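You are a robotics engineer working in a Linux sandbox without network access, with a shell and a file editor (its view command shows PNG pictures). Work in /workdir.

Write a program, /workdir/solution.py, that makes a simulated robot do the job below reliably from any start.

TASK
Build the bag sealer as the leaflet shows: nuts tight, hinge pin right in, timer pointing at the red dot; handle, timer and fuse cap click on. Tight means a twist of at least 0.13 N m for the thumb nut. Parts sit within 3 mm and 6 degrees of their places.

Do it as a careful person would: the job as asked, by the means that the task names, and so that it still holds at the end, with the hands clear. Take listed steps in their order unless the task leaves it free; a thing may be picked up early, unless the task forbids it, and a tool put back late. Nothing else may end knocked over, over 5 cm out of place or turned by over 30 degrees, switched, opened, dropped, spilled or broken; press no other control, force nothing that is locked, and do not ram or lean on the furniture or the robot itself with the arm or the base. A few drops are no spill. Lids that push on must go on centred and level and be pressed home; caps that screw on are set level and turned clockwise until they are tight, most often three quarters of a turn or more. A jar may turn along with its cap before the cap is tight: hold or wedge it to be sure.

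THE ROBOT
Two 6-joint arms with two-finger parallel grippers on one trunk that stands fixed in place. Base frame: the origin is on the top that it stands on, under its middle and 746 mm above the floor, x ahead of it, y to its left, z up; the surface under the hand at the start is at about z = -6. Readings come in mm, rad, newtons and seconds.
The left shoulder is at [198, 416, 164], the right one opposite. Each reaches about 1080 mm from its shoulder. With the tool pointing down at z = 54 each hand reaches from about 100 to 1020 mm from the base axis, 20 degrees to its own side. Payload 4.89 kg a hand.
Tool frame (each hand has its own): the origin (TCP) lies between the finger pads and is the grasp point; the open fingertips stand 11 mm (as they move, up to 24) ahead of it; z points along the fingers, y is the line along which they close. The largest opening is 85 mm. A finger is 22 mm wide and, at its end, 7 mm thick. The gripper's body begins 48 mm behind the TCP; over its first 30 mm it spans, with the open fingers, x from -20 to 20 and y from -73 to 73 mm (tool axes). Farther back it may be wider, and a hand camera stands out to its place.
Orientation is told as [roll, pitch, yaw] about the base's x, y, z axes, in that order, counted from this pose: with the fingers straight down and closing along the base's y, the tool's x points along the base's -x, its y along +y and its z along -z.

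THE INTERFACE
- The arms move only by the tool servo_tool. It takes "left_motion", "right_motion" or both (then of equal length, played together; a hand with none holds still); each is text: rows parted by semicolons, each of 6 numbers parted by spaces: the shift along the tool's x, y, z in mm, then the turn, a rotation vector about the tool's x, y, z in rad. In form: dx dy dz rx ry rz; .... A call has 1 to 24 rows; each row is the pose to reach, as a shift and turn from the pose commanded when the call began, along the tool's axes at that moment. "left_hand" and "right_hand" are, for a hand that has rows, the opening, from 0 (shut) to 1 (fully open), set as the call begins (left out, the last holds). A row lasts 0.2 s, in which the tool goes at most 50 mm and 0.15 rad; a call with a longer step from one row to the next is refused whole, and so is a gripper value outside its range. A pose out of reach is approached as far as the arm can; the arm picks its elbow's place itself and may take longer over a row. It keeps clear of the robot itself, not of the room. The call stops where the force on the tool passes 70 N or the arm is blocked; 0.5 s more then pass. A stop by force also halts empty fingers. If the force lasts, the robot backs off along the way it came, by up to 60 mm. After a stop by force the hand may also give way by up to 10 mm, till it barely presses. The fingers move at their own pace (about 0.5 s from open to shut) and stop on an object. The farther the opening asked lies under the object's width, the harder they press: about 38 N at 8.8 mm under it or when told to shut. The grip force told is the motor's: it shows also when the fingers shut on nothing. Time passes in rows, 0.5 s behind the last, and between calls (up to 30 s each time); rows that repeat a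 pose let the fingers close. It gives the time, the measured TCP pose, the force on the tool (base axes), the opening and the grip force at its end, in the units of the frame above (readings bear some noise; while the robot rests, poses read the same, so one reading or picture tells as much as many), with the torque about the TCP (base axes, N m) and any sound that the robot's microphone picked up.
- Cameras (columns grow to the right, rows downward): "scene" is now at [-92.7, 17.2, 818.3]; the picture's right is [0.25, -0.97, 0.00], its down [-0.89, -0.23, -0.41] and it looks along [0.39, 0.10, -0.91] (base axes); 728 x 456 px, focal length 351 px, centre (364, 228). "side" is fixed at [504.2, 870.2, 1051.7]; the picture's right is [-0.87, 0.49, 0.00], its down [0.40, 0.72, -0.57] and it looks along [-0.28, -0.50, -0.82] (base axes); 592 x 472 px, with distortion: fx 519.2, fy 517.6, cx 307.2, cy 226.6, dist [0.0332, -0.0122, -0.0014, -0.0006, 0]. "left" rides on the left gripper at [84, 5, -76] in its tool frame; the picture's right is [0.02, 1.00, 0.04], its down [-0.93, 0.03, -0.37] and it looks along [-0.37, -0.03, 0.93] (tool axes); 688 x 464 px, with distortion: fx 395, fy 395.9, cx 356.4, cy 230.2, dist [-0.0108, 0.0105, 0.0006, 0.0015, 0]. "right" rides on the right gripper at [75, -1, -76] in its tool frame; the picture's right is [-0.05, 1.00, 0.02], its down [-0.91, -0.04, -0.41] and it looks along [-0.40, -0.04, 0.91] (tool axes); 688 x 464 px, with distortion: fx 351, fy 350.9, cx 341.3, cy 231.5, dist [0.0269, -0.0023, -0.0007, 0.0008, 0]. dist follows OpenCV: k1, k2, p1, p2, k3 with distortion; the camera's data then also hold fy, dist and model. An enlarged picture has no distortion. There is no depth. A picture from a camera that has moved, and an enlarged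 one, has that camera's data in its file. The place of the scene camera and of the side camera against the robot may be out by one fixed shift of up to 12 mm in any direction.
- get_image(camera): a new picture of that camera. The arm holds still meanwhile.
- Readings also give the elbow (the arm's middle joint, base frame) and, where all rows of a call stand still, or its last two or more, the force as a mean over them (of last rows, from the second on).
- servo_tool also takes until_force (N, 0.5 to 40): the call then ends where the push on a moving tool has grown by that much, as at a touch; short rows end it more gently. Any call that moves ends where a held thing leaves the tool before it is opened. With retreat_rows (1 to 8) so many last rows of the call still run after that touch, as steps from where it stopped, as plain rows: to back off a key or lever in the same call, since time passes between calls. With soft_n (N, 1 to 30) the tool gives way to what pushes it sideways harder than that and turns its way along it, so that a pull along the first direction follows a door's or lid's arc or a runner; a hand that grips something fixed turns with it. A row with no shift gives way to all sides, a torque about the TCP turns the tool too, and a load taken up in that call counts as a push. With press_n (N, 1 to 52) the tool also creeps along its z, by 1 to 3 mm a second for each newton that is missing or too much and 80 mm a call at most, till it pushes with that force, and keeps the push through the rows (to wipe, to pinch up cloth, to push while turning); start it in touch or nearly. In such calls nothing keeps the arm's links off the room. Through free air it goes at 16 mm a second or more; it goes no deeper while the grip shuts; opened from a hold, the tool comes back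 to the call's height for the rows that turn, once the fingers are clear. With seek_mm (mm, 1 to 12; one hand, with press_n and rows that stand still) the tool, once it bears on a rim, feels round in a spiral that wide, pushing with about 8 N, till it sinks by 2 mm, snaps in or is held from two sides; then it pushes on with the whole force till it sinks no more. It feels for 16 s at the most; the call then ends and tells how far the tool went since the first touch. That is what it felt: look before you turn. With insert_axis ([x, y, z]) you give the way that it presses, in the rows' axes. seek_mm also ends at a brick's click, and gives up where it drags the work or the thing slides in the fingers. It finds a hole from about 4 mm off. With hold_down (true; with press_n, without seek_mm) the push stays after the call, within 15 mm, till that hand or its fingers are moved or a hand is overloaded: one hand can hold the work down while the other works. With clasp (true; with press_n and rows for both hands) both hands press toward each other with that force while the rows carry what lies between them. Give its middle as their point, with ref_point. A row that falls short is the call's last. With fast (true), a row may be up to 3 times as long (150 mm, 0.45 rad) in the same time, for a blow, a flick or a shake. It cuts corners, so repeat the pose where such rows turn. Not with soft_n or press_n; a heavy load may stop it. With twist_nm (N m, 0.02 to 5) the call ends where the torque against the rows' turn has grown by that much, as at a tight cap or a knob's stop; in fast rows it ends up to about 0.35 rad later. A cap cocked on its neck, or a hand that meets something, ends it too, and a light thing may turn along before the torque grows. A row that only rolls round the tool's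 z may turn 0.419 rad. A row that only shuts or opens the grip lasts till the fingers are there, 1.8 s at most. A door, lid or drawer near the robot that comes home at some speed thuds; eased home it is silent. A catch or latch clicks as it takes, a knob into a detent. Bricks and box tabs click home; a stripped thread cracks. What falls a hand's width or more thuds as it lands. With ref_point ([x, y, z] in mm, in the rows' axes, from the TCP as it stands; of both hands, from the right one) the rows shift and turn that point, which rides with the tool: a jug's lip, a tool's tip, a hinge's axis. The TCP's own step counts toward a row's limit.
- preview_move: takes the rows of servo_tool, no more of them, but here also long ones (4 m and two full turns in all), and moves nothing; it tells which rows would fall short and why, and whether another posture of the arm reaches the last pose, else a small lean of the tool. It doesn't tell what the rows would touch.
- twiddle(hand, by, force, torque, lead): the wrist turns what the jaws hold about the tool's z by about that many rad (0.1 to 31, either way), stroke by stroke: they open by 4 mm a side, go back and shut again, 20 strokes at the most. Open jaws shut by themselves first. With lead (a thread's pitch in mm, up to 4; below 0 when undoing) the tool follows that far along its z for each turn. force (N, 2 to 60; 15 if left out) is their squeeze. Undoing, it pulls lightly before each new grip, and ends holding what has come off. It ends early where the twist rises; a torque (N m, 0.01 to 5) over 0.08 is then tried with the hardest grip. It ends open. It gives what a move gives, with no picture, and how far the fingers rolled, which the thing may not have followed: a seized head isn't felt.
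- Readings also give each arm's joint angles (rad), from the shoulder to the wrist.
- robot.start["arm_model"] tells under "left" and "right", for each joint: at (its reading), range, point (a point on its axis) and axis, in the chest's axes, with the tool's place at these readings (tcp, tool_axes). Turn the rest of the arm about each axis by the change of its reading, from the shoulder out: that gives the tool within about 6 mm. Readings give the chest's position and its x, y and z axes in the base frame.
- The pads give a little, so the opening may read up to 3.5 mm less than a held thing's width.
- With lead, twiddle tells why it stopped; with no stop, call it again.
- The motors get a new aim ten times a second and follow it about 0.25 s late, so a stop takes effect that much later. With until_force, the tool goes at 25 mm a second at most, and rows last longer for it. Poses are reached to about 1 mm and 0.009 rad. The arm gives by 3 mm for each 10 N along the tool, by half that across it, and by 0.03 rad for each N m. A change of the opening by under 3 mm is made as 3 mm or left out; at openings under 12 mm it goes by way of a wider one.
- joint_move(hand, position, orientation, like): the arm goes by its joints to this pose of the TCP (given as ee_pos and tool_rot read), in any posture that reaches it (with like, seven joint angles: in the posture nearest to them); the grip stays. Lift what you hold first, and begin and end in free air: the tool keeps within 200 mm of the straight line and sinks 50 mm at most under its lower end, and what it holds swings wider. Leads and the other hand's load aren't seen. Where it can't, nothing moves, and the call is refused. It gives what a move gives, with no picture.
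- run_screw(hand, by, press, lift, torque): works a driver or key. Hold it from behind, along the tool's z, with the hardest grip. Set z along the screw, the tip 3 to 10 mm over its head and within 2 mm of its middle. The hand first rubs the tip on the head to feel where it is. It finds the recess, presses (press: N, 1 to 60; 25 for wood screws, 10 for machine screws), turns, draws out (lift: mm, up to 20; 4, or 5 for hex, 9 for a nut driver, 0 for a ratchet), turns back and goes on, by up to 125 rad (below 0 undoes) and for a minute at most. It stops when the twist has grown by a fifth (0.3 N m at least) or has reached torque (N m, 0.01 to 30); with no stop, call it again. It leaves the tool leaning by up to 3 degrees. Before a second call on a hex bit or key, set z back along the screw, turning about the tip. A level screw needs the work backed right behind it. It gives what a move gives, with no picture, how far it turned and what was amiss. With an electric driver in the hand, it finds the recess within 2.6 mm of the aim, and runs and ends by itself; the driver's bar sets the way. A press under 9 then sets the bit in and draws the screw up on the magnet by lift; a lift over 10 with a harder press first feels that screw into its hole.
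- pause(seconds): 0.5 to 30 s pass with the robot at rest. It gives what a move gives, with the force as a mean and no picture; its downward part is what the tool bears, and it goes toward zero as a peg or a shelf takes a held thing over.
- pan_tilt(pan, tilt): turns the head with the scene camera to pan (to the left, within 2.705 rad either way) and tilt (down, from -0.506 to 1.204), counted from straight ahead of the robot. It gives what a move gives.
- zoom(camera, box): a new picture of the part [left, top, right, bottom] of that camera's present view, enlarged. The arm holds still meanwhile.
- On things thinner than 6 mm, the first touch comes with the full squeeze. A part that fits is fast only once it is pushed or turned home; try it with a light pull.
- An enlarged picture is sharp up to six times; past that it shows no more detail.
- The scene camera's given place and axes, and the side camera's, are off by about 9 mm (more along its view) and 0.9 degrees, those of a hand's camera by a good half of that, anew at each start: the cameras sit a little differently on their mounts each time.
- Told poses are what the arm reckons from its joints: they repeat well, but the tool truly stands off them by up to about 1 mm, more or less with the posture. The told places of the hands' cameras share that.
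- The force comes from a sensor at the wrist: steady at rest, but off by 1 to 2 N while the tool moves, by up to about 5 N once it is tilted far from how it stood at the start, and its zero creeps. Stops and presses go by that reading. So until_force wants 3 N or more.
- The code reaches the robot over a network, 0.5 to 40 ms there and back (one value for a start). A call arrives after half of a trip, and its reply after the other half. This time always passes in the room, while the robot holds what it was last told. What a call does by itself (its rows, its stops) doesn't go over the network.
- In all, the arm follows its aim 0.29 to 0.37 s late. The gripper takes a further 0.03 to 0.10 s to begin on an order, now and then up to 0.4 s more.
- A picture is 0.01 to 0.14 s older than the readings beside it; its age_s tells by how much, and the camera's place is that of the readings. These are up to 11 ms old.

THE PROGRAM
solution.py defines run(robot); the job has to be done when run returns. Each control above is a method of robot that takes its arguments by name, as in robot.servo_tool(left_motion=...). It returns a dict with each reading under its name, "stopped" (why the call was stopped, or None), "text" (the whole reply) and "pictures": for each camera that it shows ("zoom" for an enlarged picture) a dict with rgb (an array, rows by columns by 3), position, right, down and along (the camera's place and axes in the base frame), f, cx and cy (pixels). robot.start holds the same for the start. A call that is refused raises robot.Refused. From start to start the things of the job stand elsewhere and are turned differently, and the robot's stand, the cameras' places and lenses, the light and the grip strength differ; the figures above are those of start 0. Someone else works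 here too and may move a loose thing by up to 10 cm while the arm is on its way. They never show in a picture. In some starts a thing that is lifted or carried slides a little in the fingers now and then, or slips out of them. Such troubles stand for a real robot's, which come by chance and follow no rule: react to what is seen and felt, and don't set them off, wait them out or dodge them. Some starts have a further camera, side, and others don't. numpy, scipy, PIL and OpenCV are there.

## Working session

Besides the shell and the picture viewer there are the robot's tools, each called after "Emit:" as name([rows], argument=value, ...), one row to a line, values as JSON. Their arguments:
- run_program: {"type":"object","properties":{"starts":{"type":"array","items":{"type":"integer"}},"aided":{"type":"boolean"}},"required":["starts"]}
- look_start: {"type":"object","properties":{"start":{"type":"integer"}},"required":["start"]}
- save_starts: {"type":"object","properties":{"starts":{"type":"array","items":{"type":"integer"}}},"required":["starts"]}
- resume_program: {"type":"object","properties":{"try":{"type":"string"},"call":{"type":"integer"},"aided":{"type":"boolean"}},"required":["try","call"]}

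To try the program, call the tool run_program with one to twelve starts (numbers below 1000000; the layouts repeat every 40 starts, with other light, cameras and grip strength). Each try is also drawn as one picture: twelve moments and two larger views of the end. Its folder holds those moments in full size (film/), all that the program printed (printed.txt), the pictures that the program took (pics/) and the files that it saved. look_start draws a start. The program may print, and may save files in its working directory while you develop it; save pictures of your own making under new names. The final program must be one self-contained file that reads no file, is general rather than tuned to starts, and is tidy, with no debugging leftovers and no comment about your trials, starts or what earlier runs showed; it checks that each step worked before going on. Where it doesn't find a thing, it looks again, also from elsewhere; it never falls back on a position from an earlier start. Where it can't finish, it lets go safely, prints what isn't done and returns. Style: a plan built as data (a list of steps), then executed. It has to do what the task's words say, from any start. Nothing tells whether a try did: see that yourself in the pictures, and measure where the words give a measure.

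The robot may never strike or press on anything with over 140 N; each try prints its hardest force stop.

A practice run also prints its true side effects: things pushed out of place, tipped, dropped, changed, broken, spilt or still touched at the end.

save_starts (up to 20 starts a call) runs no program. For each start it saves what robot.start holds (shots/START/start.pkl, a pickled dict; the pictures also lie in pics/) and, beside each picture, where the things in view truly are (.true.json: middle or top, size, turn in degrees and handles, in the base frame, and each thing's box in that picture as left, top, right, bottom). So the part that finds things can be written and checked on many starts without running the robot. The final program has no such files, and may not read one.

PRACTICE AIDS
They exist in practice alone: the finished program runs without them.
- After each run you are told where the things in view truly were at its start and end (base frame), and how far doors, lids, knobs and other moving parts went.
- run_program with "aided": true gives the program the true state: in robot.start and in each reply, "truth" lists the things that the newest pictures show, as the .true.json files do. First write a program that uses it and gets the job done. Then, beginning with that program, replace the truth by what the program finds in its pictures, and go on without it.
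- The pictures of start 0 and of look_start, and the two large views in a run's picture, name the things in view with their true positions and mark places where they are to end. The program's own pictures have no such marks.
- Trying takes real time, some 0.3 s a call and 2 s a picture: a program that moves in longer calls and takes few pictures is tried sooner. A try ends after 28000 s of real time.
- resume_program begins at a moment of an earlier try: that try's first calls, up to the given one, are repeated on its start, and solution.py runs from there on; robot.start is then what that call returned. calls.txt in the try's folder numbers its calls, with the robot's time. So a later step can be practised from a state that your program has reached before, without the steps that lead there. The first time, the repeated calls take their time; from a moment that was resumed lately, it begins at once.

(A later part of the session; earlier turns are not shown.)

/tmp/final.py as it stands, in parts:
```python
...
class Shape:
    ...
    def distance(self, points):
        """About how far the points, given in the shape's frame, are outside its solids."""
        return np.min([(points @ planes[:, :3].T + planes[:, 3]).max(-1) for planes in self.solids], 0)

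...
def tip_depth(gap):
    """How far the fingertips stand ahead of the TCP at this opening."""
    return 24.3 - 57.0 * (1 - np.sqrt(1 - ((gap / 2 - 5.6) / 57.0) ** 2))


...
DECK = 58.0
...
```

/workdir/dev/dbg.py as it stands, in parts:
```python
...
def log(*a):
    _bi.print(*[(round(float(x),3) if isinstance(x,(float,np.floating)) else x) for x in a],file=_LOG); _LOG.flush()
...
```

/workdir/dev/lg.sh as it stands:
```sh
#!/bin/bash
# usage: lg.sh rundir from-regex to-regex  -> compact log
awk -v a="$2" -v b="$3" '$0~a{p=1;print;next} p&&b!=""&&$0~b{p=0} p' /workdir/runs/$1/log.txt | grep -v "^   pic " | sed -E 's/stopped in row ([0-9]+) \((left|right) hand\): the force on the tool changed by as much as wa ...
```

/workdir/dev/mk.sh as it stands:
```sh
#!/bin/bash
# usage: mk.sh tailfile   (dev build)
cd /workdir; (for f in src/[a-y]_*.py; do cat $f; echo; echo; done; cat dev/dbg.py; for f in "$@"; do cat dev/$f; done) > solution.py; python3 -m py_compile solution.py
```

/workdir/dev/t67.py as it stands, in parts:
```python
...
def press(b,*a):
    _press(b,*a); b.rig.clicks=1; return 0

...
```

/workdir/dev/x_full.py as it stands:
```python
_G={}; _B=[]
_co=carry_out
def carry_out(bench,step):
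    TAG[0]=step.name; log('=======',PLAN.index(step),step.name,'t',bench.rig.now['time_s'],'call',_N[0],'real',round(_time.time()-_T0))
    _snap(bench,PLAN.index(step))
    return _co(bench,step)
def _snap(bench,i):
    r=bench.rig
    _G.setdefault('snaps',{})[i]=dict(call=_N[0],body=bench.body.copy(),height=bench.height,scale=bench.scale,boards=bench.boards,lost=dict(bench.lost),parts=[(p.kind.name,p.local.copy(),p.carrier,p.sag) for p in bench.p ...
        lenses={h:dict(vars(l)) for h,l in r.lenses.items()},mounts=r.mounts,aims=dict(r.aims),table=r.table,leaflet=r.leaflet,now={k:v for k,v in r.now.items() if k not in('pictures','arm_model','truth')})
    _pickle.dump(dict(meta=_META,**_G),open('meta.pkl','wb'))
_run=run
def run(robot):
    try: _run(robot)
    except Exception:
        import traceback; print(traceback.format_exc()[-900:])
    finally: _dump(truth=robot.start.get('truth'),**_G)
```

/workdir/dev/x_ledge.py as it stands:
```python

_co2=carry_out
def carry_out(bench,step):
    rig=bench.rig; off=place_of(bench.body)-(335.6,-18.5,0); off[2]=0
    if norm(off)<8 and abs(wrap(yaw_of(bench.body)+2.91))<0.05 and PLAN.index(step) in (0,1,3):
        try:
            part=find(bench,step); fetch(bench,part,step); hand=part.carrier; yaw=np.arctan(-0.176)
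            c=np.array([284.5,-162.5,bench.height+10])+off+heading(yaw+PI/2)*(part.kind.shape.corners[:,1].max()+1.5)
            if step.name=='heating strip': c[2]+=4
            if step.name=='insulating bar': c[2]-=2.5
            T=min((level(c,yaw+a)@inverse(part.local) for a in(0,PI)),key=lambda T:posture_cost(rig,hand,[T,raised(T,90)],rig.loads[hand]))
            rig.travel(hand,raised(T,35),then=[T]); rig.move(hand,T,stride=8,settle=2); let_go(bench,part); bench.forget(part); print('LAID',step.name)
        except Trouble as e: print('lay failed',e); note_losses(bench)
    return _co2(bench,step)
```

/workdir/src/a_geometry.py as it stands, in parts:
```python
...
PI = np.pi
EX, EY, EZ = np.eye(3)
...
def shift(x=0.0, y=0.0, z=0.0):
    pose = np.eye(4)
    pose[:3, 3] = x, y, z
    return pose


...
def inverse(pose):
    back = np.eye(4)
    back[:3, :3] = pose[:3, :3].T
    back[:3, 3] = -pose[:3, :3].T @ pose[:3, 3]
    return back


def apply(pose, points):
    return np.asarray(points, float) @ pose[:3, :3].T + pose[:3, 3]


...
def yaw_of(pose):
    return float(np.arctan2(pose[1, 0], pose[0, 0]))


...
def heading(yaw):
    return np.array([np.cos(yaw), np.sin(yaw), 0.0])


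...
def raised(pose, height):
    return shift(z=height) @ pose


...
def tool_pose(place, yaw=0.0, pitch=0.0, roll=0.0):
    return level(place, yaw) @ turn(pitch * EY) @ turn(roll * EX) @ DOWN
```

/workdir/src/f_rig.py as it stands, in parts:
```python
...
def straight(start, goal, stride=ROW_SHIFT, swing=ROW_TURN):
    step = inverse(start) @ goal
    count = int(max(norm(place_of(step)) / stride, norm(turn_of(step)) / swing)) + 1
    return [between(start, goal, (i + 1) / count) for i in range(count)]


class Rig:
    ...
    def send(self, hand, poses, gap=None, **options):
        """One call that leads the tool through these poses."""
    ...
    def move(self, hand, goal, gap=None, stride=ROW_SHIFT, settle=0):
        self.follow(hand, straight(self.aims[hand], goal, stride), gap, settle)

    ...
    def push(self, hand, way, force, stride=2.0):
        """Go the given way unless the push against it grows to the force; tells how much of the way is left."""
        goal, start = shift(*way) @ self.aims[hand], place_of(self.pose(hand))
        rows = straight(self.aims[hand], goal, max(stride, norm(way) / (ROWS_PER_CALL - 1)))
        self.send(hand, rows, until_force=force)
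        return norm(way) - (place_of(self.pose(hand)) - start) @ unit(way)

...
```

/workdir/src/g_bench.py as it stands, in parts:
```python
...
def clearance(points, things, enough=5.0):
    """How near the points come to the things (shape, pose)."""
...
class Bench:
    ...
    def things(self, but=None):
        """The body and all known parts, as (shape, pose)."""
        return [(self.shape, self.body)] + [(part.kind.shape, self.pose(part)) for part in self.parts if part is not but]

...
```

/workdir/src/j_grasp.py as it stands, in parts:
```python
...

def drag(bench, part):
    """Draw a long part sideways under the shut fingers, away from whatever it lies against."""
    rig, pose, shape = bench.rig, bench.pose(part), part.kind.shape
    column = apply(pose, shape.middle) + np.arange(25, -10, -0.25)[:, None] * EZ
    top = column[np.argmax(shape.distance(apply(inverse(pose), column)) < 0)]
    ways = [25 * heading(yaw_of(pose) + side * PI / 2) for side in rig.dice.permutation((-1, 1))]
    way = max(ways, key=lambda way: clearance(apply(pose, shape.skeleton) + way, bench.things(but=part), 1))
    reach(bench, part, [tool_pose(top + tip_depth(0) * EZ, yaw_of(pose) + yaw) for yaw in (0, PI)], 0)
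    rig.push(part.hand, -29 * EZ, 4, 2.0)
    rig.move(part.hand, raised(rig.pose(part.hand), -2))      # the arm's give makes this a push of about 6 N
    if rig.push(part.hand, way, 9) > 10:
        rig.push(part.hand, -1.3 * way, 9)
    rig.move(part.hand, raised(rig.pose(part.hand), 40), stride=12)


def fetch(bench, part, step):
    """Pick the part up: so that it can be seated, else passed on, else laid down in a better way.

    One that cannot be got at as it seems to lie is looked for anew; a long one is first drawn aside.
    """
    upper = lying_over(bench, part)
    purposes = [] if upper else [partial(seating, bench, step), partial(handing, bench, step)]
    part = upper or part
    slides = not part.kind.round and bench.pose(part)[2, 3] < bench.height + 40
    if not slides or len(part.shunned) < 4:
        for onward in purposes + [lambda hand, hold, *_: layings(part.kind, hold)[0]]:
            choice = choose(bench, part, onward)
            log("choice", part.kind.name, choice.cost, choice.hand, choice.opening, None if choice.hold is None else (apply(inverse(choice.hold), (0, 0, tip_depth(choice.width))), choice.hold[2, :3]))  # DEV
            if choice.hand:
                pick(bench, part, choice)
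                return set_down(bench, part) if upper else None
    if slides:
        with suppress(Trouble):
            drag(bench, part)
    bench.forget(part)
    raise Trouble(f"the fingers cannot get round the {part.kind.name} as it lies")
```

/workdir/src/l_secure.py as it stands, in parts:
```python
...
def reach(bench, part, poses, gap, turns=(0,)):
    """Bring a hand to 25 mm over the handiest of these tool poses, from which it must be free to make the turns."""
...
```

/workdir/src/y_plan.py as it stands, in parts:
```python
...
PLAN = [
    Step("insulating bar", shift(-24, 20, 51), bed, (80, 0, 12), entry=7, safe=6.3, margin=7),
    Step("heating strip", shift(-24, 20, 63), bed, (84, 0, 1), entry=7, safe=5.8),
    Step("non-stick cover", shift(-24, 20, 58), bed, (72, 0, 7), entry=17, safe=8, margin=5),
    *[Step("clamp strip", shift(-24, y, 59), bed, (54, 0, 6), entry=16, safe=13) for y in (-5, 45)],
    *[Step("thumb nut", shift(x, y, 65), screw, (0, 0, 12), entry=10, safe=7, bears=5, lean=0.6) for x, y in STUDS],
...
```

```bash
cd /workdir; sed -n 25,129p src/l_secure.py
```

```text
def press(bench, part, point, force, done=lambda height: False):
    """Press straight down on the point with shut fingers; tells how high over it they bear."""
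    rig, yaws = bench.rig, yaw_of(bench.body) + np.arange(12) * PI / 6
    pose = reach(bench, part, [tool_pose(point + tip_depth(0) * EZ, yaw) for yaw in yaws], 0)

    def height():
        return rig.pose(part.hand)[2, 3] - pose[2, 3]

    rig.land(part.hand, raised(pose, 25), point, (0.4, 0.4, 2, 0.01, 0.01, 0.1))
    rig.push(part.hand, -28 * EZ, 6, 3.0)
    rig.bear(part.hand, -EZ, force, lambda: height() < -3 or done(height()))
    borne = height()
    log("PRESS", force, borne, rig.clicks)  # DEV
    rig.move(part.hand, raised(pose, 32), stride=16)
    return borne


def require(bench, part, holds, complaint):
    """A part that does not sit as it should counts as loose again, to be taken off and set anew."""
    if not holds:
        bench.put(part, bench.pose(part), "table")
        raise Trouble(complaint)


def bed(bench, part, step):
    """See that a long part lies flat in its place; where there is doubt, press its ends down and feel their height."""
    aside, high, _ = inspect(bench, part, step)
    if aside > 2 or high > 1.3 or part.kind.shape.limp:
        require(bench, part, aside < 6, f"it lies {aside:.0f} mm beside its place")
        ends = apply(bench.seat(step), bench.scale * np.array(step.top) * [(1, 1, 1), (-1, 1, 1)])
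        high = max(press(bench, part, end, 10) for end in ends)
        require(bench, part, high < 1.6, f"an end stands {high:.1f} mm high")
        aside, high, _ = inspect(bench, part, step)
        flat = high < 3 or not part.kind.shape.limp
        require(bench, part, aside < 3 and flat, f"it lies {aside:.1f} mm aside and {high:.1f} mm high")


def screw(bench, part, step):
    """Run the nut down its stud till the twist tells that it is tight."""
    rig, width = bench.rig, part.kind.grasps[0].width
    aside, high, _ = inspect(bench, part, step, step.bears + 2)
    require(bench, part, aside < 2.5 and high < step.bears + 3, "it does not sit on its stud")
    place = apply(bench.seat(step), (0, 0, 4.2 + tip_depth(width)))
    poses = [tool_pose(place, yaw) for yaw in np.arange(24) * PI / 12]
    pose = reach(bench, part, poses, opened(width, 10), np.linspace(0, 2.7, 7))
    for _ in range(8):
        rolled = rig.joints(part.hand)[5] - joints_for(part.hand, pose)[5]
        if abs(rolled) > 2.5:
            rig.move(part.hand, pose @ mirrored(part.hand, turn(rolled / 2 * EZ)))
        rig.land(part.hand, pose, place_of(bench.seat(step)), (0.35, 0.35, 0.6, 0.006, 0.006, 0.1))
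        reply = rig.call("twiddle", hand=part.hand, by=10.4, force=20, torque=NUT_TORQUE, lead=0.8)
        rig.aims[part.hand] = rig.pose(part.hand)
        log("TW", reply["stopped"], rig.joints(part.hand)[5])  # DEV
        if reply["stopped"] or "\nstopped" in reply["text"]:
            break
    rig.grip(part.hand, opened(width, 12))
    rig.move(part.hand, raised(rig.aims[part.hand], 35), stride=12)
    high = inspect(bench, part, step)[1]
    if "torque asked" not in reply["text"] or high > 2:
        raise Trouble(f"it is not tight, and stands {high:.1f} mm high")


def sink(bench, part, step):
    """Press the fuse down into its holder."""
    aside, high, angles = inspect(bench, part, step, step.bears + 2)
    require(bench, part, aside < 2.5 and norm(angles) < 0.2, "it does not stand in its holder")
    top = apply(bench.seat(step), bench.scale * np.array(step.top))
    for force in (36, 48, 56):
        high = press(bench, part, top, force, lambda height: height < 0.5)
        bench.put(part, raised(bench.seat(step), high))
        if high < 1.5:
            return
    raise Trouble(f"it stands {high:.1f} mm high")


def click(bench, part, step):
    """Press the part on till it clicks."""
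    rig = bench.rig
    aside, high, angles = inspect(bench, part, step, step.bears + 2)
    if rig.clicks <= 0 or high > 1.5:
        require(bench, part, aside < 2.5 and norm(angles[:2]) < 0.2 and abs(angles[2]) < 0.06, "it is not set on straight")
        top = apply(bench.seat(step), bench.scale * np.array(step.top))
        press(bench, part, top, 60, lambda height: rig.clicks > 0 and height < 1.2)
        aside, high, angles = inspect(bench, part, step)
    if rig.clicks <= 0 or high > 2:
        raise Trouble(f"it has not clicked on, and stands {high:.1f} mm high")
    require(bench, part, aside < 2.5 and norm(angles) < 0.09, "it has clicked on askew")


def drive(bench, part, step):
    """Push the pin right in with the side of the shut fingers."""
    rig = bench.rig
    aside, out, _ = inspect(bench, part, step, step.safe)
    require(bench, part, aside < 3, "it does not stick in its hole")
    if out > 0.8:
        seat = bench.seat(step)
        place = apply(seat, bench.scale * np.array(step.top) + (0, 0, 11 + out + 5)) + (tip_depth(0) - 7) * EZ
        yaw = np.arctan2(seat[1, 2], seat[0, 2])
        pose = reach(bench, part, [tool_pose(place, yaw), tool_pose(place, yaw + PI)], 0)
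        rig.move(part.hand, pose, stride=12)
        rig.push(part.hand, -(out + 7) * seat[:3, 2], 5, 1.0)
        rig.follow(part.hand, [pose, raised(pose, 35)])
        out = inspect(bench, part, step)[1]
    if out > 1.5:
        raise Trouble(f"it stands {out:.1f} mm out")
```

```bash
cd /workdir; W=190 dev/lg.sh 033_start596 "LAID insulating" "" | grep -B8 "cannot get round" 
```

```text
#229 t=327.1 l n=20 p=[662.0,408.2,264.7] r=[-0.007,0.002,0.204] F=[0.1,-0.5,0.6] gap=22.3/0.0 
#230 t=328.6 r n=4 p=[442.7,-361.8,297.3] r=[0.004,0.0,-0.203] F=[-0.4,-0.1,0.7] gap=22.1/0.0 
#231 t=332.1 hand=0.0 r n=14 p=[287.3,-153.3,57.4] r=[0.0,0.005,-0.185] F=[0.0,0.0,0.4] gap=0.0/37.9 
#232 t=335.7 until_force=4 r n=15 p=[286.9,-153.2,32.8] r=[0.0,0.003,-0.185] F=[0.1,0.0,0.7] gap=0.0/36.9 STOP15
#233 t=336.6 r n=1 p=[286.9,-153.2,32.7] r=[0.0,0.003,-0.185] F=[-2.0,-1.2,6.0] gap=0.0/36.9 
#234 t=338.0 until_force=9 r n=13 p=[286.7,-156.6,32.8] r=[0.003,0.002,-0.184] F=[-1.3,-2.8,4.5] gap=0.0/37.4 STOP4
#235 t=342.1 until_force=9 r n=17 p=[292.4,-125.3,32.8] r=[0.002,0.0,-0.184] F=[-1.4,-4.4,6.6] gap=0.0/36.8 
#236 t=343.6 r n=4 p=[292.0,-125.0,71.0] r=[0.005,0.002,-0.184] F=[-0.8,0.7,-0.2] gap=0.0/37.7 
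PRINT insulating bar: the fingers cannot get round the insulating bar as it lies
--
#423 t=599.1 l n=8 p=[433.7,756.4,278.2] r=[0.002,-0.005,1.004] F=[1.2,-0.6,-0.1] gap=22.1/0.0 
#424 t=600.6 r n=4 p=[563.6,-384.3,277.4] r=[0.002,0.002,-0.203] F=[0.1,0.4,0.6] gap=84.8/0.1 
#425 t=604.1 hand=0.0 r n=14 p=[290.0,-153.3,47.5] r=[0.002,-0.002,-0.178] F=[0.4,-0.2,0.5] gap=0.0/34.3 
#426 t=607.5 until_force=4 r n=15 p=[290.2,-153.3,24.2] r=[0.0,-0.002,-0.178] F=[0.6,-0.2,0.2] gap=0.0/33.5 STOP14
#427 t=608.3 r n=1 p=[290.1,-153.3,24.2] r=[0.0,-0.002,-0.178] F=[-1.0,-1.1,6.3] gap=0.0/34.1 
#428 t=610.8 until_force=9 r n=13 p=[288.3,-166.3,24.6] r=[0.006,-0.002,-0.18] F=[0.7,-1.5,2.3] gap=0.0/33.8 STOP10
#429 t=612.0 until_force=9 r n=17 p=[288.2,-164.1,23.7] r=[0.004,-0.003,-0.176] F=[0.3,2.5,2.8] gap=0.0/33.6 STOP3
#430 t=613.4 r n=4 p=[288.0,-164.6,62.4] r=[0.002,-0.003,-0.178] F=[-0.1,-0.2,-0.6] gap=0.0/34.4 
PRINT heating strip: the fingers cannot get round the heating strip as it lies
--
PRINT heating strip: the fingers met something beside it
#507 t=739.4 l n=24 p=[553.3,510.8,279.5] r=[0.002,-0.004,0.45] F=[0.3,0.0,0.1] gap=22.1/0.1 
#508 t=741.7 r n=8 p=[417.8,-267.8,297.8] r=[0.005,0.002,0.043] F=[0.7,-0.2,0.0] gap=84.8/0.0 
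#509 t=744.4 hand=0.0 r n=10 p=[287.8,-153.3,49.4] r=[0.004,0.009,-0.18] F=[1.2,-1.1,1.0] gap=0.0/38.4 
#510 t=748.1 until_force=4 r n=15 p=[288.2,-153.1,23.1] r=[0.003,0.007,-0.178] F=[0.0,-0.9,-0.1] gap=0.0/37.2 STOP15
#511 t=749.0 r n=1 p=[288.2,-153.1,22.8] r=[0.003,0.007,-0.178] F=[-0.9,-1.1,5.0] gap=0.0/36.8 
#512 t=751.7 until_force=9 r n=13 p=[285.4,-168.4,23.0] r=[0.002,0.007,-0.18] F=[-0.2,-0.9,1.2] gap=0.0/37.7 STOP11
#513 t=753.2 r n=4 p=[285.1,-168.4,61.3] r=[0.004,0.007,-0.18] F=[0.1,-0.1,0.0] gap=0.0/38.0 
PRINT heating strip: the fingers cannot get round the heating strip as it lies
--
#591 t=868.1 l n=4 p=[433.9,756.2,276.8] r=[0.002,-0.003,1.004] F=[0.7,-0.5,-0.2] gap=22.1/0.0 
#592 t=872.2 r n=16 p=[538.8,-261.6,277.6] r=[0.0,-0.002,0.049] F=[-1.0,0.0,0.3] gap=22.3/0.1 
#593 t=875.7 hand=0.0 r n=14 p=[288.1,-162.6,47.3] r=[0.004,0.0,-0.173] F=[0.1,-0.5,-0.4] gap=0.0/37.7 
#594 t=879.2 until_force=4 r n=15 p=[288.0,-162.3,22.9] r=[0.004,0.0,-0.173] F=[0.4,0.0,0.7] gap=0.0/36.2 STOP15
#595 t=880.1 r n=1 p=[288.1,-162.2,22.7] r=[0.004,0.0,-0.173] F=[-1.1,-0.5,6.4] gap=0.0/36.7 
#596 t=881.3 until_force=9 r n=13 p=[289.2,-159.7,23.0] r=[0.004,0.0,-0.173] F=[-1.7,0.9,3.2] gap=0.0/37.0 STOP4
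#597 t=883.8 until_force=9 r n=17 p=[287.3,-171.2,23.0] r=[0.005,0.002,-0.171] F=[-0.6,-1.1,4.7] gap=0.0/37.8 STOP9
#598 t=885.2 r n=4 p=[286.8,-171.5,60.9] r=[0.004,0.002,-0.171] F=[0.7,0.0,0.3] gap=0.0/38.2 
PRINT heating strip: the fingers cannot get round the heating strip as it lies
```

```bash
cd /workdir; for s in 556 636; do echo == $s; cat runs/033_start$s/printed.txt | cut -c1-120; W=190 dev/lg.sh 033_start$s "LAID insulating" "" | grep -B5 "cannot get round"; done
```

```text
== 556
LAID insulating bar
insulating bar: the fingers met something beside it
insulating bar: the fingers met something beside it
insulating bar: the fingers met something beside it
insulating bar: the fingers met something beside it
insulating bar: the fingers cannot get round the insulating bar as it lies
LAID heating strip
heating strip: the fingers cannot get round the heating strip as it lies
non-stick cover: it is no longer where it was seen
LAID clamp strip
pressure arm: it is no longer where it was seen
pressure arm: it has swung in the fingers
The bag sealer is built.
#254 t=435.2 until_force=4 r n=15 p=[286.9,-154.1,32.3] r=[0.0,0.0,-0.169] F=[-0.6,0.4,1.7] gap=0.0/30.9 STOP15
#255 t=436.1 r n=1 p=[286.9,-154.1,32.3] r=[0.0,0.0,-0.169] F=[-2.1,-0.8,7.3] gap=0.0/30.6 
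#256 t=438.4 until_force=9 r n=13 p=[285.4,-166.0,31.5] r=[0.0,0.0,-0.169] F=[-0.3,-0.3,0.9] gap=0.0/30.3 STOP9
#257 t=442.5 until_force=9 r n=17 p=[290.4,-134.1,30.8] r=[0.0,0.002,-0.169] F=[-0.9,-1.0,3.7] gap=0.0/30.2 
#258 t=444.0 r n=4 p=[290.1,-134.0,69.9] r=[0.002,0.0,-0.169] F=[-0.7,0.5,0.1] gap=0.0/30.3 
PRINT insulating bar: the fingers cannot get round the insulating bar as it lies
--
#355 t=589.0 until_force=4 r n=15 p=[286.9,-156.6,23.8] r=[0.002,0.0,-0.169] F=[-0.1,0.1,1.0] gap=0.0/21.5 STOP14
#356 t=589.9 r n=1 p=[286.9,-156.6,23.8] r=[0.002,0.0,-0.169] F=[-2.0,-0.6,6.9] gap=0.0/21.0 
#357 t=590.9 until_force=9 r n=13 p=[287.1,-155.4,23.9] r=[0.005,0.0,-0.169] F=[-1.0,3.7,4.4] gap=0.0/21.7 STOP3
#358 t=594.4 until_force=9 r n=17 p=[284.6,-176.9,24.1] r=[0.007,0.0,-0.169] F=[0.7,-0.3,3.0] gap=0.0/21.5 STOP15
#359 t=595.9 r n=4 p=[283.5,-176.6,62.1] r=[0.005,0.004,-0.169] F=[-0.7,0.9,0.4] gap=0.0/21.2 
PRINT heating strip: the fingers cannot get round the heating strip as it lies
== 636
LAID insulating bar
insulating bar: it is no longer where it was seen
insulating bar: the fingers met something beside it
insulating bar: the fingers met something beside it
insulating bar: the fingers met something beside it
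insulating bar: the fingers met something beside it
insulating bar: the fingers cannot get round the insulating bar as it lies
LAID heating strip
heating strip: the fingers met something beside it
heating strip: the fingers met something beside it
heating strip: the fingers met something beside it
heating strip: the fingers met something beside it
heating strip: the fingers cannot get round the heating strip as it lies
non-stick cover: it is no longer where it was seen
LAID clamp strip
clamp strip: it has slipped out of the fingers
pressure arm: it is no longer where it was seen
The bag sealer is built.
#391 t=650.0 until_force=4 r n=15 p=[285.1,-156.2,32.7] r=[-0.002,-0.002,-0.169] F=[0.2,0.3,1.9] gap=0.0/29.4 STOP14
#392 t=650.8 r n=1 p=[284.9,-156.3,32.6] r=[-0.002,-0.002,-0.169] F=[-1.8,-0.7,7.9] gap=0.0/28.5 
#393 t=652.4 until_force=9 r n=13 p=[284.6,-161.8,32.5] r=[-0.002,-0.002,-0.171] F=[-0.7,-0.9,3.7] gap=0.0/30.2 STOP6
#394 t=656.4 until_force=9 r n=17 p=[289.7,-130.0,32.5] r=[-0.005,-0.003,-0.169] F=[0.0,-4.4,7.9] gap=0.0/30.2 
#395 t=657.8 r n=4 p=[288.8,-129.3,71.1] r=[0.0,-0.003,-0.169] F=[0.0,0.3,0.6] gap=0.0/29.7 
PRINT insulating bar: the fingers cannot get round the insulating bar as it lies
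--
#587 t=909.1 until_force=4 r n=15 p=[287.0,-154.1,23.9] r=[0.002,0.004,-0.166] F=[1.0,-0.1,1.1] gap=0.0/31.5 STOP14
#588 t=909.9 r n=1 p=[287.1,-154.0,23.8] r=[0.0,0.002,-0.167] F=[-0.3,-0.8,7.4] gap=0.0/31.3 
#589 t=911.0 until_force=9 r n=13 p=[287.6,-152.6,23.1] r=[0.004,0.004,-0.167] F=[0.6,2.4,2.2] gap=0.0/31.0 STOP3
#590 t=914.7 until_force=9 r n=17 p=[284.2,-177.9,24.2] r=[0.002,0.002,-0.167] F=[0.7,0.2,3.9] gap=0.0/31.4 STOP16
#591 t=916.1 r n=4 p=[283.0,-177.9,62.1] r=[0.002,0.004,-0.166] F=[0.8,0.2,0.1] gap=0.0/31.2 
PRINT heating strip: the fingers cannot get round the heating strip as it lies
```

```bash
cd /workdir; grep -n "ledges\|boards" src/*.py; sed -n 1,207p src/g_bench.py
```

```text
src/g_bench.py:151:        self.boards = []        # balls round the places where parts were first found
src/g_bench.py:152:        self.ledges = []        # the boards' edges, where they were seen beside small parts
src/i_search.py:220:def ledges_near(bench, part, views):
src/i_search.py:222:    middle, ledges = (*apply(bench.pose(part), part.kind.shape.middle)[:2], bench.height + SUPPORTS[1]), []
src/i_search.py:236:        ledges += [(LEDGE, level(middle, yaws[index]) @ shift(cells[row, 0, 0], y))
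src/i_search.py:239:    return ledges
src/i_search.py:268:            bench.ledges += ledges_near(bench, part, views)
src/i_search.py:291:    """Look for the missing parts of these kinds: where they got lost, then over the boards, then all over the table."""
src/j_grasp.py:74:    """Level poses on the table that are well away from the body, the boards and the robot's feet, the handiest first."""
src/j_grasp.py:78:    taken = np.vstack([*bench.boards, rig.clutter, leaflet, MAST[0], feet])
src/j_grasp.py:127:def finger_room(goal, width, things, ledges):
src/j_grasp.py:132:        crowding = crowding_cost(clearance(points, things)) + min(crowding_cost(clearance(points, ledges)), 30)
src/j_grasp.py:155:            crowding, opening = finger_room(goal, grasp.width, things, bench.ledges)
src/y_plan.py:124:        bench.boards.append(rig.clutter)
# ---------------------------------------------------------------- how the parts can be held

@dataclass(eq=False)
class Grasp:
    pose: np.ndarray        # of the tool, in the part's frame
    width: float
    cost: float


@dataclass(eq=False)
class Kind:
    name: str
    shape: Shape
    grasps: list
    twins: list             # the turns of its own frame that leave it the same
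    foci: np.ndarray        # the places where it meets the body, to be looked at closely
    round: bool
    squeeze: float          # how far under its width the fingers are told to go

    @property
    def spins(self):
        return len(self.twins) >= len(SPINS)


SPINS = [turn(angle * EZ) for angle in np.arange(24) * PI / 12]


def grasps_at(tips, back, across, width, cost):
    """The two grasps, with the camera on either side, whose fingers end at tips and close along across."""
    place = np.asarray(tips, float) + tip_depth(width) * back
    return [Grasp(frame(place, side * np.cross(across, back), -back), width, cost) for side in (1, -1)]


SLANTS = [(0, 0), (0.3, 22), (-0.3, 22), (0.55, 30), (-0.55, 30)]      # of the fingers along a long part, with their costs


def long_grasps(k, middle, width, depths, up=EZ, across=EY, places=(0, -14, 14, -28, 28), aside=0):
    """Grasps from above, near the middle of a long part; depths are (height of the fingertips, cost)."""
    return [grasp for x, (depth, cost), (slant, extra) in itertools.product(places, depths, SLANTS) if not slant or abs(x) != 14
            for grasp in grasps_at((k * middle + x) * EX + k * aside * across + (depth + 9 * abs(slant)) * up,
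                                   np.cos(slant) * up + np.sin(slant) * EX, across, k * width, cost + extra + abs(x) / 3)]


def side_grasps(k, middle, half_width, height, lifts=(2,)):
    """Grasps of a long part that lies on its side, with the fingertips so far over its support."""
    depths = [(lift - k * half_width, lift - 11) for lift in lifts]
    return [grasp for side in (-1, 1) for grasp in long_grasps(k, middle, height, depths, side * EY, EZ, (-28, 28), height / 2)]


def round_grasps(k, radius, low, high, centre, usual=0):
    """Grasps of a round part by its band from low to high, from all slopes, with the fingertips more or less beyond its axis."""
    radius, band, grasps = k * radius, k * np.linspace(low, high, 60), []
    for degrees in range(0, 181, 15):
        sin, cos = np.sin(np.radians(degrees)), np.cos(np.radians(degrees))
        within = min(radius - 1.3 - 11 * abs(cos), 5)
        reaches = [(within, 0)] + [(4, 1.5)] * int(within < 2) if 20 < degrees < 160 else [(0, 0), (-6, 2.5), (6, 2.5)]
        for (beyond, extra), z in itertools.product(reaches, np.arange(-7.5, band[-1] + 12, 1.5)):
            depth, aside = beyond * sin + (band - z) * cos, beyond * cos - (band - z) * sin
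            held = band[(depth > 0) & (np.abs(aside) < 10.5)]
            if len(held) and np.ptp(held) > 3.8 and depth.max() < 24:
                cost = (extra + 0.1 * abs(degrees - usual) + max(min(np.ptp(band), 11) - np.ptp(held), 0)
                        + 0.1 * abs(held.mean() - k * centre) + 0.1 * abs(depth.max() - 15))
                grasps += grasps_at((-beyond, 0, z), np.array([sin, 0, cos]), EY, 2 * radius, cost)
    return grasps


def catalogue(k):
    """The kinds of parts, for a set of k times the usual size."""
    same, either_way = [np.eye(4)], [np.eye(4), turn(PI * EZ)]

    def any_face(twins, height):
        return twins + [shift(z=k * height) @ turn(PI * EX) @ twin for twin in twins]

    strip = long_grasps(k, 0, 5.6, [(-3.8, 0)]) + long_grasps(k, 0, 5.6, [(-3.8, -10)], places=(-86 * k, 86 * k))
    strip += long_grasps(k, 0, 5.6, [(-3.3, 0)], -EZ, places=(-28, 28))
    for x in (-110 * k, 110 * k):
        strip += grasps_at((x, 0, 1.2), EZ, EY, k * 13.7, 30)
        strip += [grasp for side in (-1, 1) for grasp in grasps_at((x, -4 * side, 2.5), side * EY, EZ, k * 4.6, 0)]
    rows = [
        ("insulating bar", long_grasps(k, 0, 13.6, [(3, 0), (8, 9)]) + side_grasps(k, 0, 6.8, 11.7),
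         any_face(either_way, 12), (-85, 85)),
        ("heating strip", strip, either_way, (-110, 110)),
        ("non-stick cover", long_grasps(k, 0, 21, [(2, 0)]), either_way, (-70, 70)),
        ("clamp strip", long_grasps(k, 0, 13.8, [(0, 0), (1.3, 2)]) + side_grasps(k, 0, 6.9, 6),
         any_face(either_way, 6), (-75, 75)),
        ("pressure arm", long_grasps(k, -3, 19.8, [(12, 0)]) + side_grasps(k, -3, 9.9, 31.8, (2, 8))
         + long_grasps(k, -3, 19.8, [(-24, 0)], -EZ, places=(-28, 28)), same, (-115, 120)),
        ("thumb nut", round_grasps(k, 8.75, 0.5, 11.5, 6), any_face(SPINS, 12), (0,)),
        ("ceramic fuse", round_grasps(k, 3.05, 0.5, 31.5, 16), any_face(SPINS, 32), (0,)),
        ("timer knob", round_grasps(k, 12.9, 0.5, 16, 8), same, (0,)),
        ("fuse cap", round_grasps(k, 10.35, 0.5, 22, 13), SPINS, (0,)),
        ("hinge pin", round_grasps(k, 7, 38.5, 51, 36, usual=90), SPINS, (0,)),
        ("arm handle", round_grasps(k, 17.95, 17, 26.6, 19), SPINS, (0,)),
    ]
    kinds = {}
    for name, grasps, twins, foci in rows:
        shape = SHAPES[name].scaled(k)
        kinds[name] = Kind(name, shape, grasps, twins, np.array([(k * x, 0, shape.middle[2]) for x in foci]),
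                           len(foci) == 1, 2.5 if shape.limp else 9.0)
    return kinds


CAMERA_FRONT = [(x, y, -55) for x in (65, 90, 115) for y in (-28, 0, 28)]


@lru_cache(maxsize=None)
def hand_points(gap):
    """Points all over the fingers and the gripper's body, in the tool's frame."""
    points = [(x, y, -48) for x in (-20, 20) for y in np.linspace(-1, 1, 9) * (gap / 5 + 56)]
    for box in finger_boxes(gap):
        step = 3.7 if box[0, 1] < 15 else 10
        xs, ys = (np.linspace(low, high, int((high - low) / step) + 2) for low, high in box[:2])
        points += [(x, y, box[2, 1] - z) for x in xs for y in ys for z in (0, 5, 12, 24)
                   if z == 0 or x in box[0] or y in box[1]]
    return np.array(points + CAMERA_FRONT, float)


def clearance(points, things, enough=5.0):
    """How near the points come to the things (shape, pose)."""
    least = enough
    for shape, pose in things:
        local = apply(inverse(pose), points)
        near = (np.abs(local - shape.middle) < np.ptp(shape.corners, axis=0) / 2 + enough).all(1)
        if near.any():
            least = min(least, shape.distance(local[near]).min())
    return least


# ---------------------------------------------------------------- what is where

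@dataclass(eq=False)
class Part:
    kind: Kind
    local: np.ndarray       # its pose on what carries it
    carrier: str = "table"  # "table" while it lies loose, a hand, or "body" once it is fitted
    sag: float = 0.0
    hand: str = None        # the hand that works on it on the body
    tries: int = 0          # how often it was to be seated in the present grip
    shunned: list = field(default_factory=list)     # tool poses in which the fingers have been at it in vain


class Bench:
    """The body and the parts, as last seen."""

    def __init__(self, rig, body, scale):
        self.rig, self.body, self.scale, self.height = rig, body, scale, body[2, 3]
        self.shape, self.rough_shape = BODY.scaled(scale), ROUGH_BODY.scaled(scale)
        self.kinds, self.parts = catalogue(scale), []
        self.lost = {}          # by kind, where a part went missing
        self.examined = []      # kinds and the places where they were looked for closely since then
        self.boards = []        # balls round the places where parts were first found
        self.ledges = []        # the boards' edges, where they were seen beside small parts
        self.refresh()

    def on_body(self, points):
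        return apply(self.body, self.scale * np.asarray(points, float))

    def base(self, step):
        return next(part for part in self.parts if part.kind.name == step.on)

    def seat(self, step):
        base = self.pose(self.base(step)) if step.on else self.body
        return level(place_of(base), yaw_of(base)) @ resized(step.seat, self.scale)

    def carrier_pose(self, carrier):
        return self.rig.pose(carrier) if carrier in HANDS else self.body if carrier == "body" else np.eye(4)

    def pose(self, part):
        return self.carrier_pose(part.carrier) @ part.local

    def put(self, part, pose, carrier=None):
        part.carrier = carrier or part.carrier
        part.local = inverse(self.carrier_pose(part.carrier)) @ pose
        if part not in self.parts:
            self.parts.append(part)
        self.refresh()

    def forget(self, part):
        self.lost[part.kind.name], self.examined = place_of(self.pose(part)), []
        self.parts = [other for other in self.parts if other is not part]
        self.refresh()

    def missing(self, name):
        return sum(step.name == name for step in PLAN) - sum(part.kind.name == name for part in self.parts)

    def loose(self, name):
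        return [part for part in self.parts if part.kind.name == name and part.carrier == "table"]

    def held(self, hand):
        return next((part for part in self.parts if part.carrier == hand), None)

    def things(self, but=None):
        """The body and all known parts, as (shape, pose)."""
        return [(self.shape, self.body)] + [(part.kind.shape, self.pose(part)) for part in self.parts if part is not but]

    def refresh(self):
        """Tell the arms what they carry and what stands in their way."""
        body = [(x, y, 35, 48) for x in range(-120, 121, 40) for y in (-30, 30)] + [(125, 20, 85, 30)]
        clutter = [np.c_[self.on_body(np.array(body)[:, :3]), np.array(body)[:, 3]]]
        self.rig.loads = {hand: NO_BALLS for hand in HANDS}
        for part in self.parts:
            balls = part.kind.shape.balls()
            if part.carrier in HANDS:
                self.rig.loads[part.carrier] = np.c_[apply(part.local, balls[:, :3]), balls[:, 3]]
            else:
                clutter.append(np.c_[apply(self.pose(part), balls[:, :3]), balls[:, 3]])
        self.rig.clutter = np.vstack(clutter)
```

```bash
cd /workdir; sed -n 150,303p src/i_search.py
```

```text
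    for hand, short, pitch, yaw in itertools.product(HANDS, (0, 60, 120), (0.35, 0.0, -0.3), np.arange(12) * PI / 6):
        pose = rig.aimed(hand, point + short * inward, distance, yaw, pitch)
        joints = joints_for(hand, pose)
        if joints is not None and bench.held(hand) is None and (pose @ rig.mount(hand))[:3, 2] @ unlike < 0.93:
            effort = np.abs(joints - rig.joints(hand)).max() + 12 * max(joints[0] - 0.55, 0) + short / 30
            options.append((effort - 3 * pitch + 0.7 * abs(np.sin(yaw - yaw_of(rig.table))), hand, pose))
    for _, hand, pose in sorted(options, key=lambda option: option[0]):
        if rig.frames(hand, pose, [point]).all() and rig.ease(hand, [pose]) > 15 and rig.route(hand, pose)[0] >= 0:
            rig.travel(hand, pose, FULL_GAP, then=[raised(pose, -0.3 * distance)], settle=1)
            return hand
    raise Trouble("no hand's camera gets over the place")


def look_again(bench, hand, point, way):
    """Get a view from another side, best by a swing round the point along this level way; tells which hand has it, if any."""
    rig = bench.rig
    ray = unit(point - place_of(rig.pose(hand) @ rig.mount(hand)))
    way = way * np.sign(way @ ray + 1e-6)
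    poses = [turned_about(rig.pose(hand), point, angle * axis)
             for axis in (np.cross(way, EZ), way) for angle in (0.55, -0.55, 0.35, -0.35)]
    for pose in sorted(poses, key=lambda pose: lean(pose) > 0.8):
        if in_sight(place_of(pose @ rig.mount(hand)), point[None], bench.things()[:1]).all() and rig.ease(hand, [pose]) > 15 and (
                rig.route(hand, pose)[0] >= 0 and ball_gap(rig.sweep(hand, [pose])[TRUNK_BALLS:], rig.clutter) > 10):
            rig.travel(hand, pose, settle=1)
            return hand
    with suppress(Trouble):
        return look_down(bench, point, 280, ray)


def rests(kind, hint, leaning=False):
    """The poses in which a part may lie at the hint's place: flat, or leaning on something."""
    if kind.round and leaning:
        turns = [spin @ turn(slope * EY) for spin in SPINS[::4] for slope in (0.5, 1.1, PI - 0.5)]
    elif kind.round:
        turns = [np.eye(4), turn(PI * EX)] + [spin @ turn(PI / 2 * EY) for spin in SPINS[::2]]
    else:
        rolls = {round(2 / PI * np.arctan2(grasp.pose[1, 2], -grasp.pose[2, 2])) % 4 for grasp in kind.grasps}
        leans = [(-0.06, 0), (0.06, 0), *spots(0, (-0.65, -0.4, -0.15, 0.15, 0.4, 0.65))] if leaning else [(0, 0)]
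        turns = [turn(yaw * EZ) @ turn(slope * EY) @ turn((roll * PI / 2 + tilt) * EX) for roll in rolls
                 for yaw in (0, PI)[:1 + (len(kind.twins) == 1)] for slope, tilt in leans]
    poses = [turned @ shift(*-kind.shape.middle) for turned in turns]
    return [hint @ raised(pose, -apply(pose, kind.shape.corners)[:, 2].min()) for pose in poses]


def recognise(bench, kinds, hint, views):
    """The kind and the fit that best explain what the views show at the hint's place."""
    blinds, found = [(shape, raised(pose, -2)) for shape, pose in bench.things()], []     # lest they hide what lies on them
    ray = unit(place_of(hint) - views[0].eye)
    other_supports = [shift(*side * SUPPORTS[1] * ray) @ hint for side in (-1, 1)]
    for places, leaning in (([hint], False), (other_supports, False), ([hint], True)):
        for kind in kinds:
            play = 0.2 if leaning and kind.round else 0.03
            rough = [fit_edges(kind.shape, pose, views, (6, 6, 6, play, play, 0.2), (7, 5, 3, 2, 1), 2, blinds)
                     for place in places for pose in rests(kind, place, leaning)]
            found += [(kind, fit_part(kind, fit.pose, views, blinds, (2, 1, 0.5), fit.sag, known=False))
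                      for fit in sorted(rough, key=merit)[-4:]]
        kind, fit = max(found, key=lambda rival: merit(rival[1]))
        flips = [fit.pose @ turned_about(np.eye(4), kind.shape.middle, PI * axis) for axis in np.eye(3)]
        found += [(kind, fit_part(kind, pose, views, blinds, known=False)) for pose in flips if kind.name == "pressure arm"]
        kind, fit = max(found, key=lambda rival: merit(rival[1]) * (1 + 0.02 * rival[1].pose[2, 2]))
        if fit.score > 0.66:
            break
    log("  rivals", [(k.name[:4], round(float(f.pose[2, 2]), 1), round(float(f.score), 2), f.count) for k, f in sorted(found, key=lambda f: -merit(f[1]))[:5]])  # DEV
    fit.pose = oriented(kind, max((fit.pose @ twin for twin in kind.twins), key=lambda pose: pose[2, 2]), views, blinds)
    return kind, fit


LEDGE = Shape().box((0, 10), (-8, 8), (-8, 0))


def ledges_near(bench, part, views):
    """The stretches of a board's edge that all views show beside a small part on the table: as (shape, pose)."""
    middle, ledges = (*apply(bench.pose(part), part.kind.shape.middle)[:2], bench.height + SUPPORTS[1]), []
    points, cells = middle + plan_grid((-42, 42), (-42, 42), 0.5, 0), plan_grid((4, 32), (-21, 21), 0.5, 0)
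    yaws, rises = np.arange(120) * PI / 60, np.inf
    for view in views:
        seen = ndimage.binary_erosion(view.sees(points, bench.things()), iterations=3)[..., None]
        changes = seen * np.float32(np.gradient(np.log(sample(view.tones(2), view.project(points)) + 8), axis=(0, 1)))
        across = [sample(np.tensordot(np.float32(heading(yaw)[:2]), changes, 1),
                         2 * apply(turn(yaw * EZ), cells)[..., 1::-1] + 84) for yaw in yaws]
        rises = np.minimum(rises, norm(np.median(np.reshape(across, (len(yaws), len(cells), 3, -1, 3)), 3)))
    rises += np.minimum(rises, np.median(rises, 2, keepdims=True))
    rises *= rises > 0.19
    while rises.any():
        index, row = np.unravel_index(rises.sum(2).argmax(), rises.shape[:2])
        log("  ledge", np.degrees(yaws[index]), cells[row, 0, 0], rises[index, row])  # DEV
        ledges += [(LEDGE, level(middle, yaws[index]) @ shift(cells[row, 0, 0], y))
                   for y, rise in zip((-14, 0, 14), rises[index, row]) if rise]
        rises[np.abs(wrap(yaws - yaws[index])) < 0.6] = 0
    return ledges


def examine(bench, name, hint, least=0.43):
    """Look closely from two sides at a place where a part of this kind may lie; note the part if it fits so well at least."""
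    kinds = [bench.kinds[other] for other in LOOKS if LOOKS[other][0][2] is LOOKS[name][0][2]]
    pose = rests(bench.kinds[name], hint)[0]
    point = apply(pose, bench.kinds[name].shape.middle)
    hand = look_down(bench, point, 240 if kinds[0].round else 300)
    views = [bench.rig.look(hand, apply(pose, bench.kinds[name].shape.corners), 22)]
    kind, fit = recognise(bench, kinds, hint, views)
    if fit.score < 0.4:
        log("EXAMINED", name, "->", kind.name, fit.score, fit.weakest, fit.count, "aside")  # DEV
        return
    second = look_again(bench, hand, point, unit((fit.pose[:3, 2] + 0.2 * fit.pose[:3, 1]) * (1, 1, 0)))
    latest, needed = close_ups(bench, second or hand, kind, fit.pose, 20 if kind.round else 14), 0.47 if second else 0.65
    kind, fit = recognise(bench, kinds, hint, views + latest)
    outline = apply(fit.pose, kind.shape.skeleton)
    aside, low = norm((apply(fit.pose, kind.shape.middle) - point)[:2]), outline[:, 2].min()
    shown = all(backing(kind, fit, some, bench.things()) > needed and some[0].sees(outline, bench.things()).mean() > 0.25
                for some in (views, latest))
    log("EXAMINED", name, "->", kind.name, fit.score, fit.weakest, fit.count, "aside", aside, "low", low - bench.height, "up", fit.pose[2, :3], "sag", fit.sag, "shown", shown, needed, [round(float(backing(kind, fit, some, bench.things())), 2) for some in (views, latest)])  # DEV
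    new = all(norm(apply(bench.pose(part), part.kind.shape.middle) - apply(fit.pose, kind.shape.middle)) > 5
              for part in bench.parts if part.kind in kinds)
    at_hint = aside < 14 and bench.height - 3.5 < low < hint[2, 3] + 22
    if shown and new and at_hint and fit.score > least and bench.missing(kind.name):
        part = Part(kind, fit.pose, sag=fit.sag)
        bench.put(part, fit.pose)
        if kind.round and low < bench.height + 4.5:
            bench.ledges += ledges_near(bench, part, views)


def take_stock(bench, views, on_body):
    """Examine what these pictures show of the missing parts, each place twice at most; at first only a plain sight counts."""
    def visits(hint):
        return sum(other == name and norm((place - place_of(hint))[:2]) < 9 for other, place in bench.examined)

    def fresh(hint):
        return visits(hint) < 2 and clearance(apply(hint, [(0, 0, 5)]), bench.things()[1:]) > 0

    for name, look in ((name, look) for name, looks in LOOKS.items() for look in looks if bench.missing(name)):
        hints = (hint for score, hint in Chart(bench, views, on_body).hints(name, *look) if score > 0.52 and fresh(hint))
        for hint in itertools.islice(hints, bench.missing(name) + 5):
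            log("hint", name, place_of(hint))  # DEV
            with suppress(Trouble):
                examine(bench, name, hint, 0.43 if visits(hint) else 0.56)
            bench.examined.append((name, place_of(hint)))
            if not bench.missing(name):
                break


def search(bench, names):
    """Look for the missing parts of these kinds: where they got lost, then over the boards, then all over the table."""
    rig = bench.rig
    rounds = [[(*bench.lost[name][:2] + aside, bench.height) for aside in hoop(60)[1::3]] for name in names if name in bench.lost]
    rounds += [apply(rig.table, [(x, y, 0) for x, y in stations]) for stations in (SURVEY, OUTSKIRTS)]
    for points in rounds:
        views = []
        for point in points:
            with suppress(Trouble):
                views.append(rig.look(look_down(bench, np.array(point))))
        for on_body in (False, True):
            take_stock(bench, views, on_body)
            if not any(map(bench.missing, names)):
                return
```

```bash
cd /workdir; cp -r src old/src_c; cat dev/ed.py; python3 - <<'E'
p='src/j_grasp.py'
s=open(p).read()
a=s.index('def drag(bench, part):'); b=s.index('def fetch(bench, part, step):')
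new='''def drag(bench, part):
    """Draw a long part sideways under the shut fingers, to the side where they feel the lower ground."""
    rig, pose, shape = bench.rig, bench.pose(part), part.kind.shape
    column = apply(pose, shape.middle) + np.arange(25, -10, -0.25)[:, None] * EZ
    top = column[np.argmax(shape.distance(apply(inverse(pose), column)) < 0)]

    def hindrance(side):
        beside, ground = top + (((apply(pose, shape.corners) - top) @ side).max() + 16) * side, DECK
        with suppress(Trouble):
            ground = press(bench, part, np.r_[beside[:2], bench.height], 0)
        log("ground", side, ground)  # DEV
        return round(ground / 5) - clearance(apply(pose, shape.skeleton) + 25 * side, bench.things(but=part), 1)

    way = 25 * min((heading(yaw_of(pose) + side * PI / 2) for side in rig.dice.permutation((-1, 1))), key=hindrance)
    reach(bench, part, [tool_pose(top + tip_depth(0) * EZ, yaw_of(pose) + yaw) for yaw in (0, PI)], 0)
    rig.push(part.hand, -29 * EZ, 4, 2.0)
    start = rig.aims[part.hand]
    rig.send(part.hand, [start] * 4 + straight(start, shift(*way) @ start, 2.0), press_n=5)
    rig.move(part.hand, raised(rig.pose(part.hand), 40), stride=12)


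'''
open(p,'w').write(s[:a]+new+s[b:])
E
cat > dev/x_short.py <<'E'

_co3=carry_out
def carry_out(bench,step):
    return PLAN.index(step)<4 and _co3(bench,step)
E
cd dev; ./mk.sh x_full.py x_ledge.py x_short.py
```

```text
def sub(p,a,b,n=1):
    p='/workdir/src/'+p; s=open(p).read()
    assert s.count(a)>=1,(p,a)
    assert n==0 or s.count(a)==n,(p,a,s.count(a))
    open(p,'w').write(s.replace(a,b))
def cut(p,a,b,new):
    p='/workdir/src/'+p; s=open(p).read(); i=s.index(a); j=s.index(b,i+1) if b else len(s)
    open(p,'w').write(s[:i]+new+s[j:])
```

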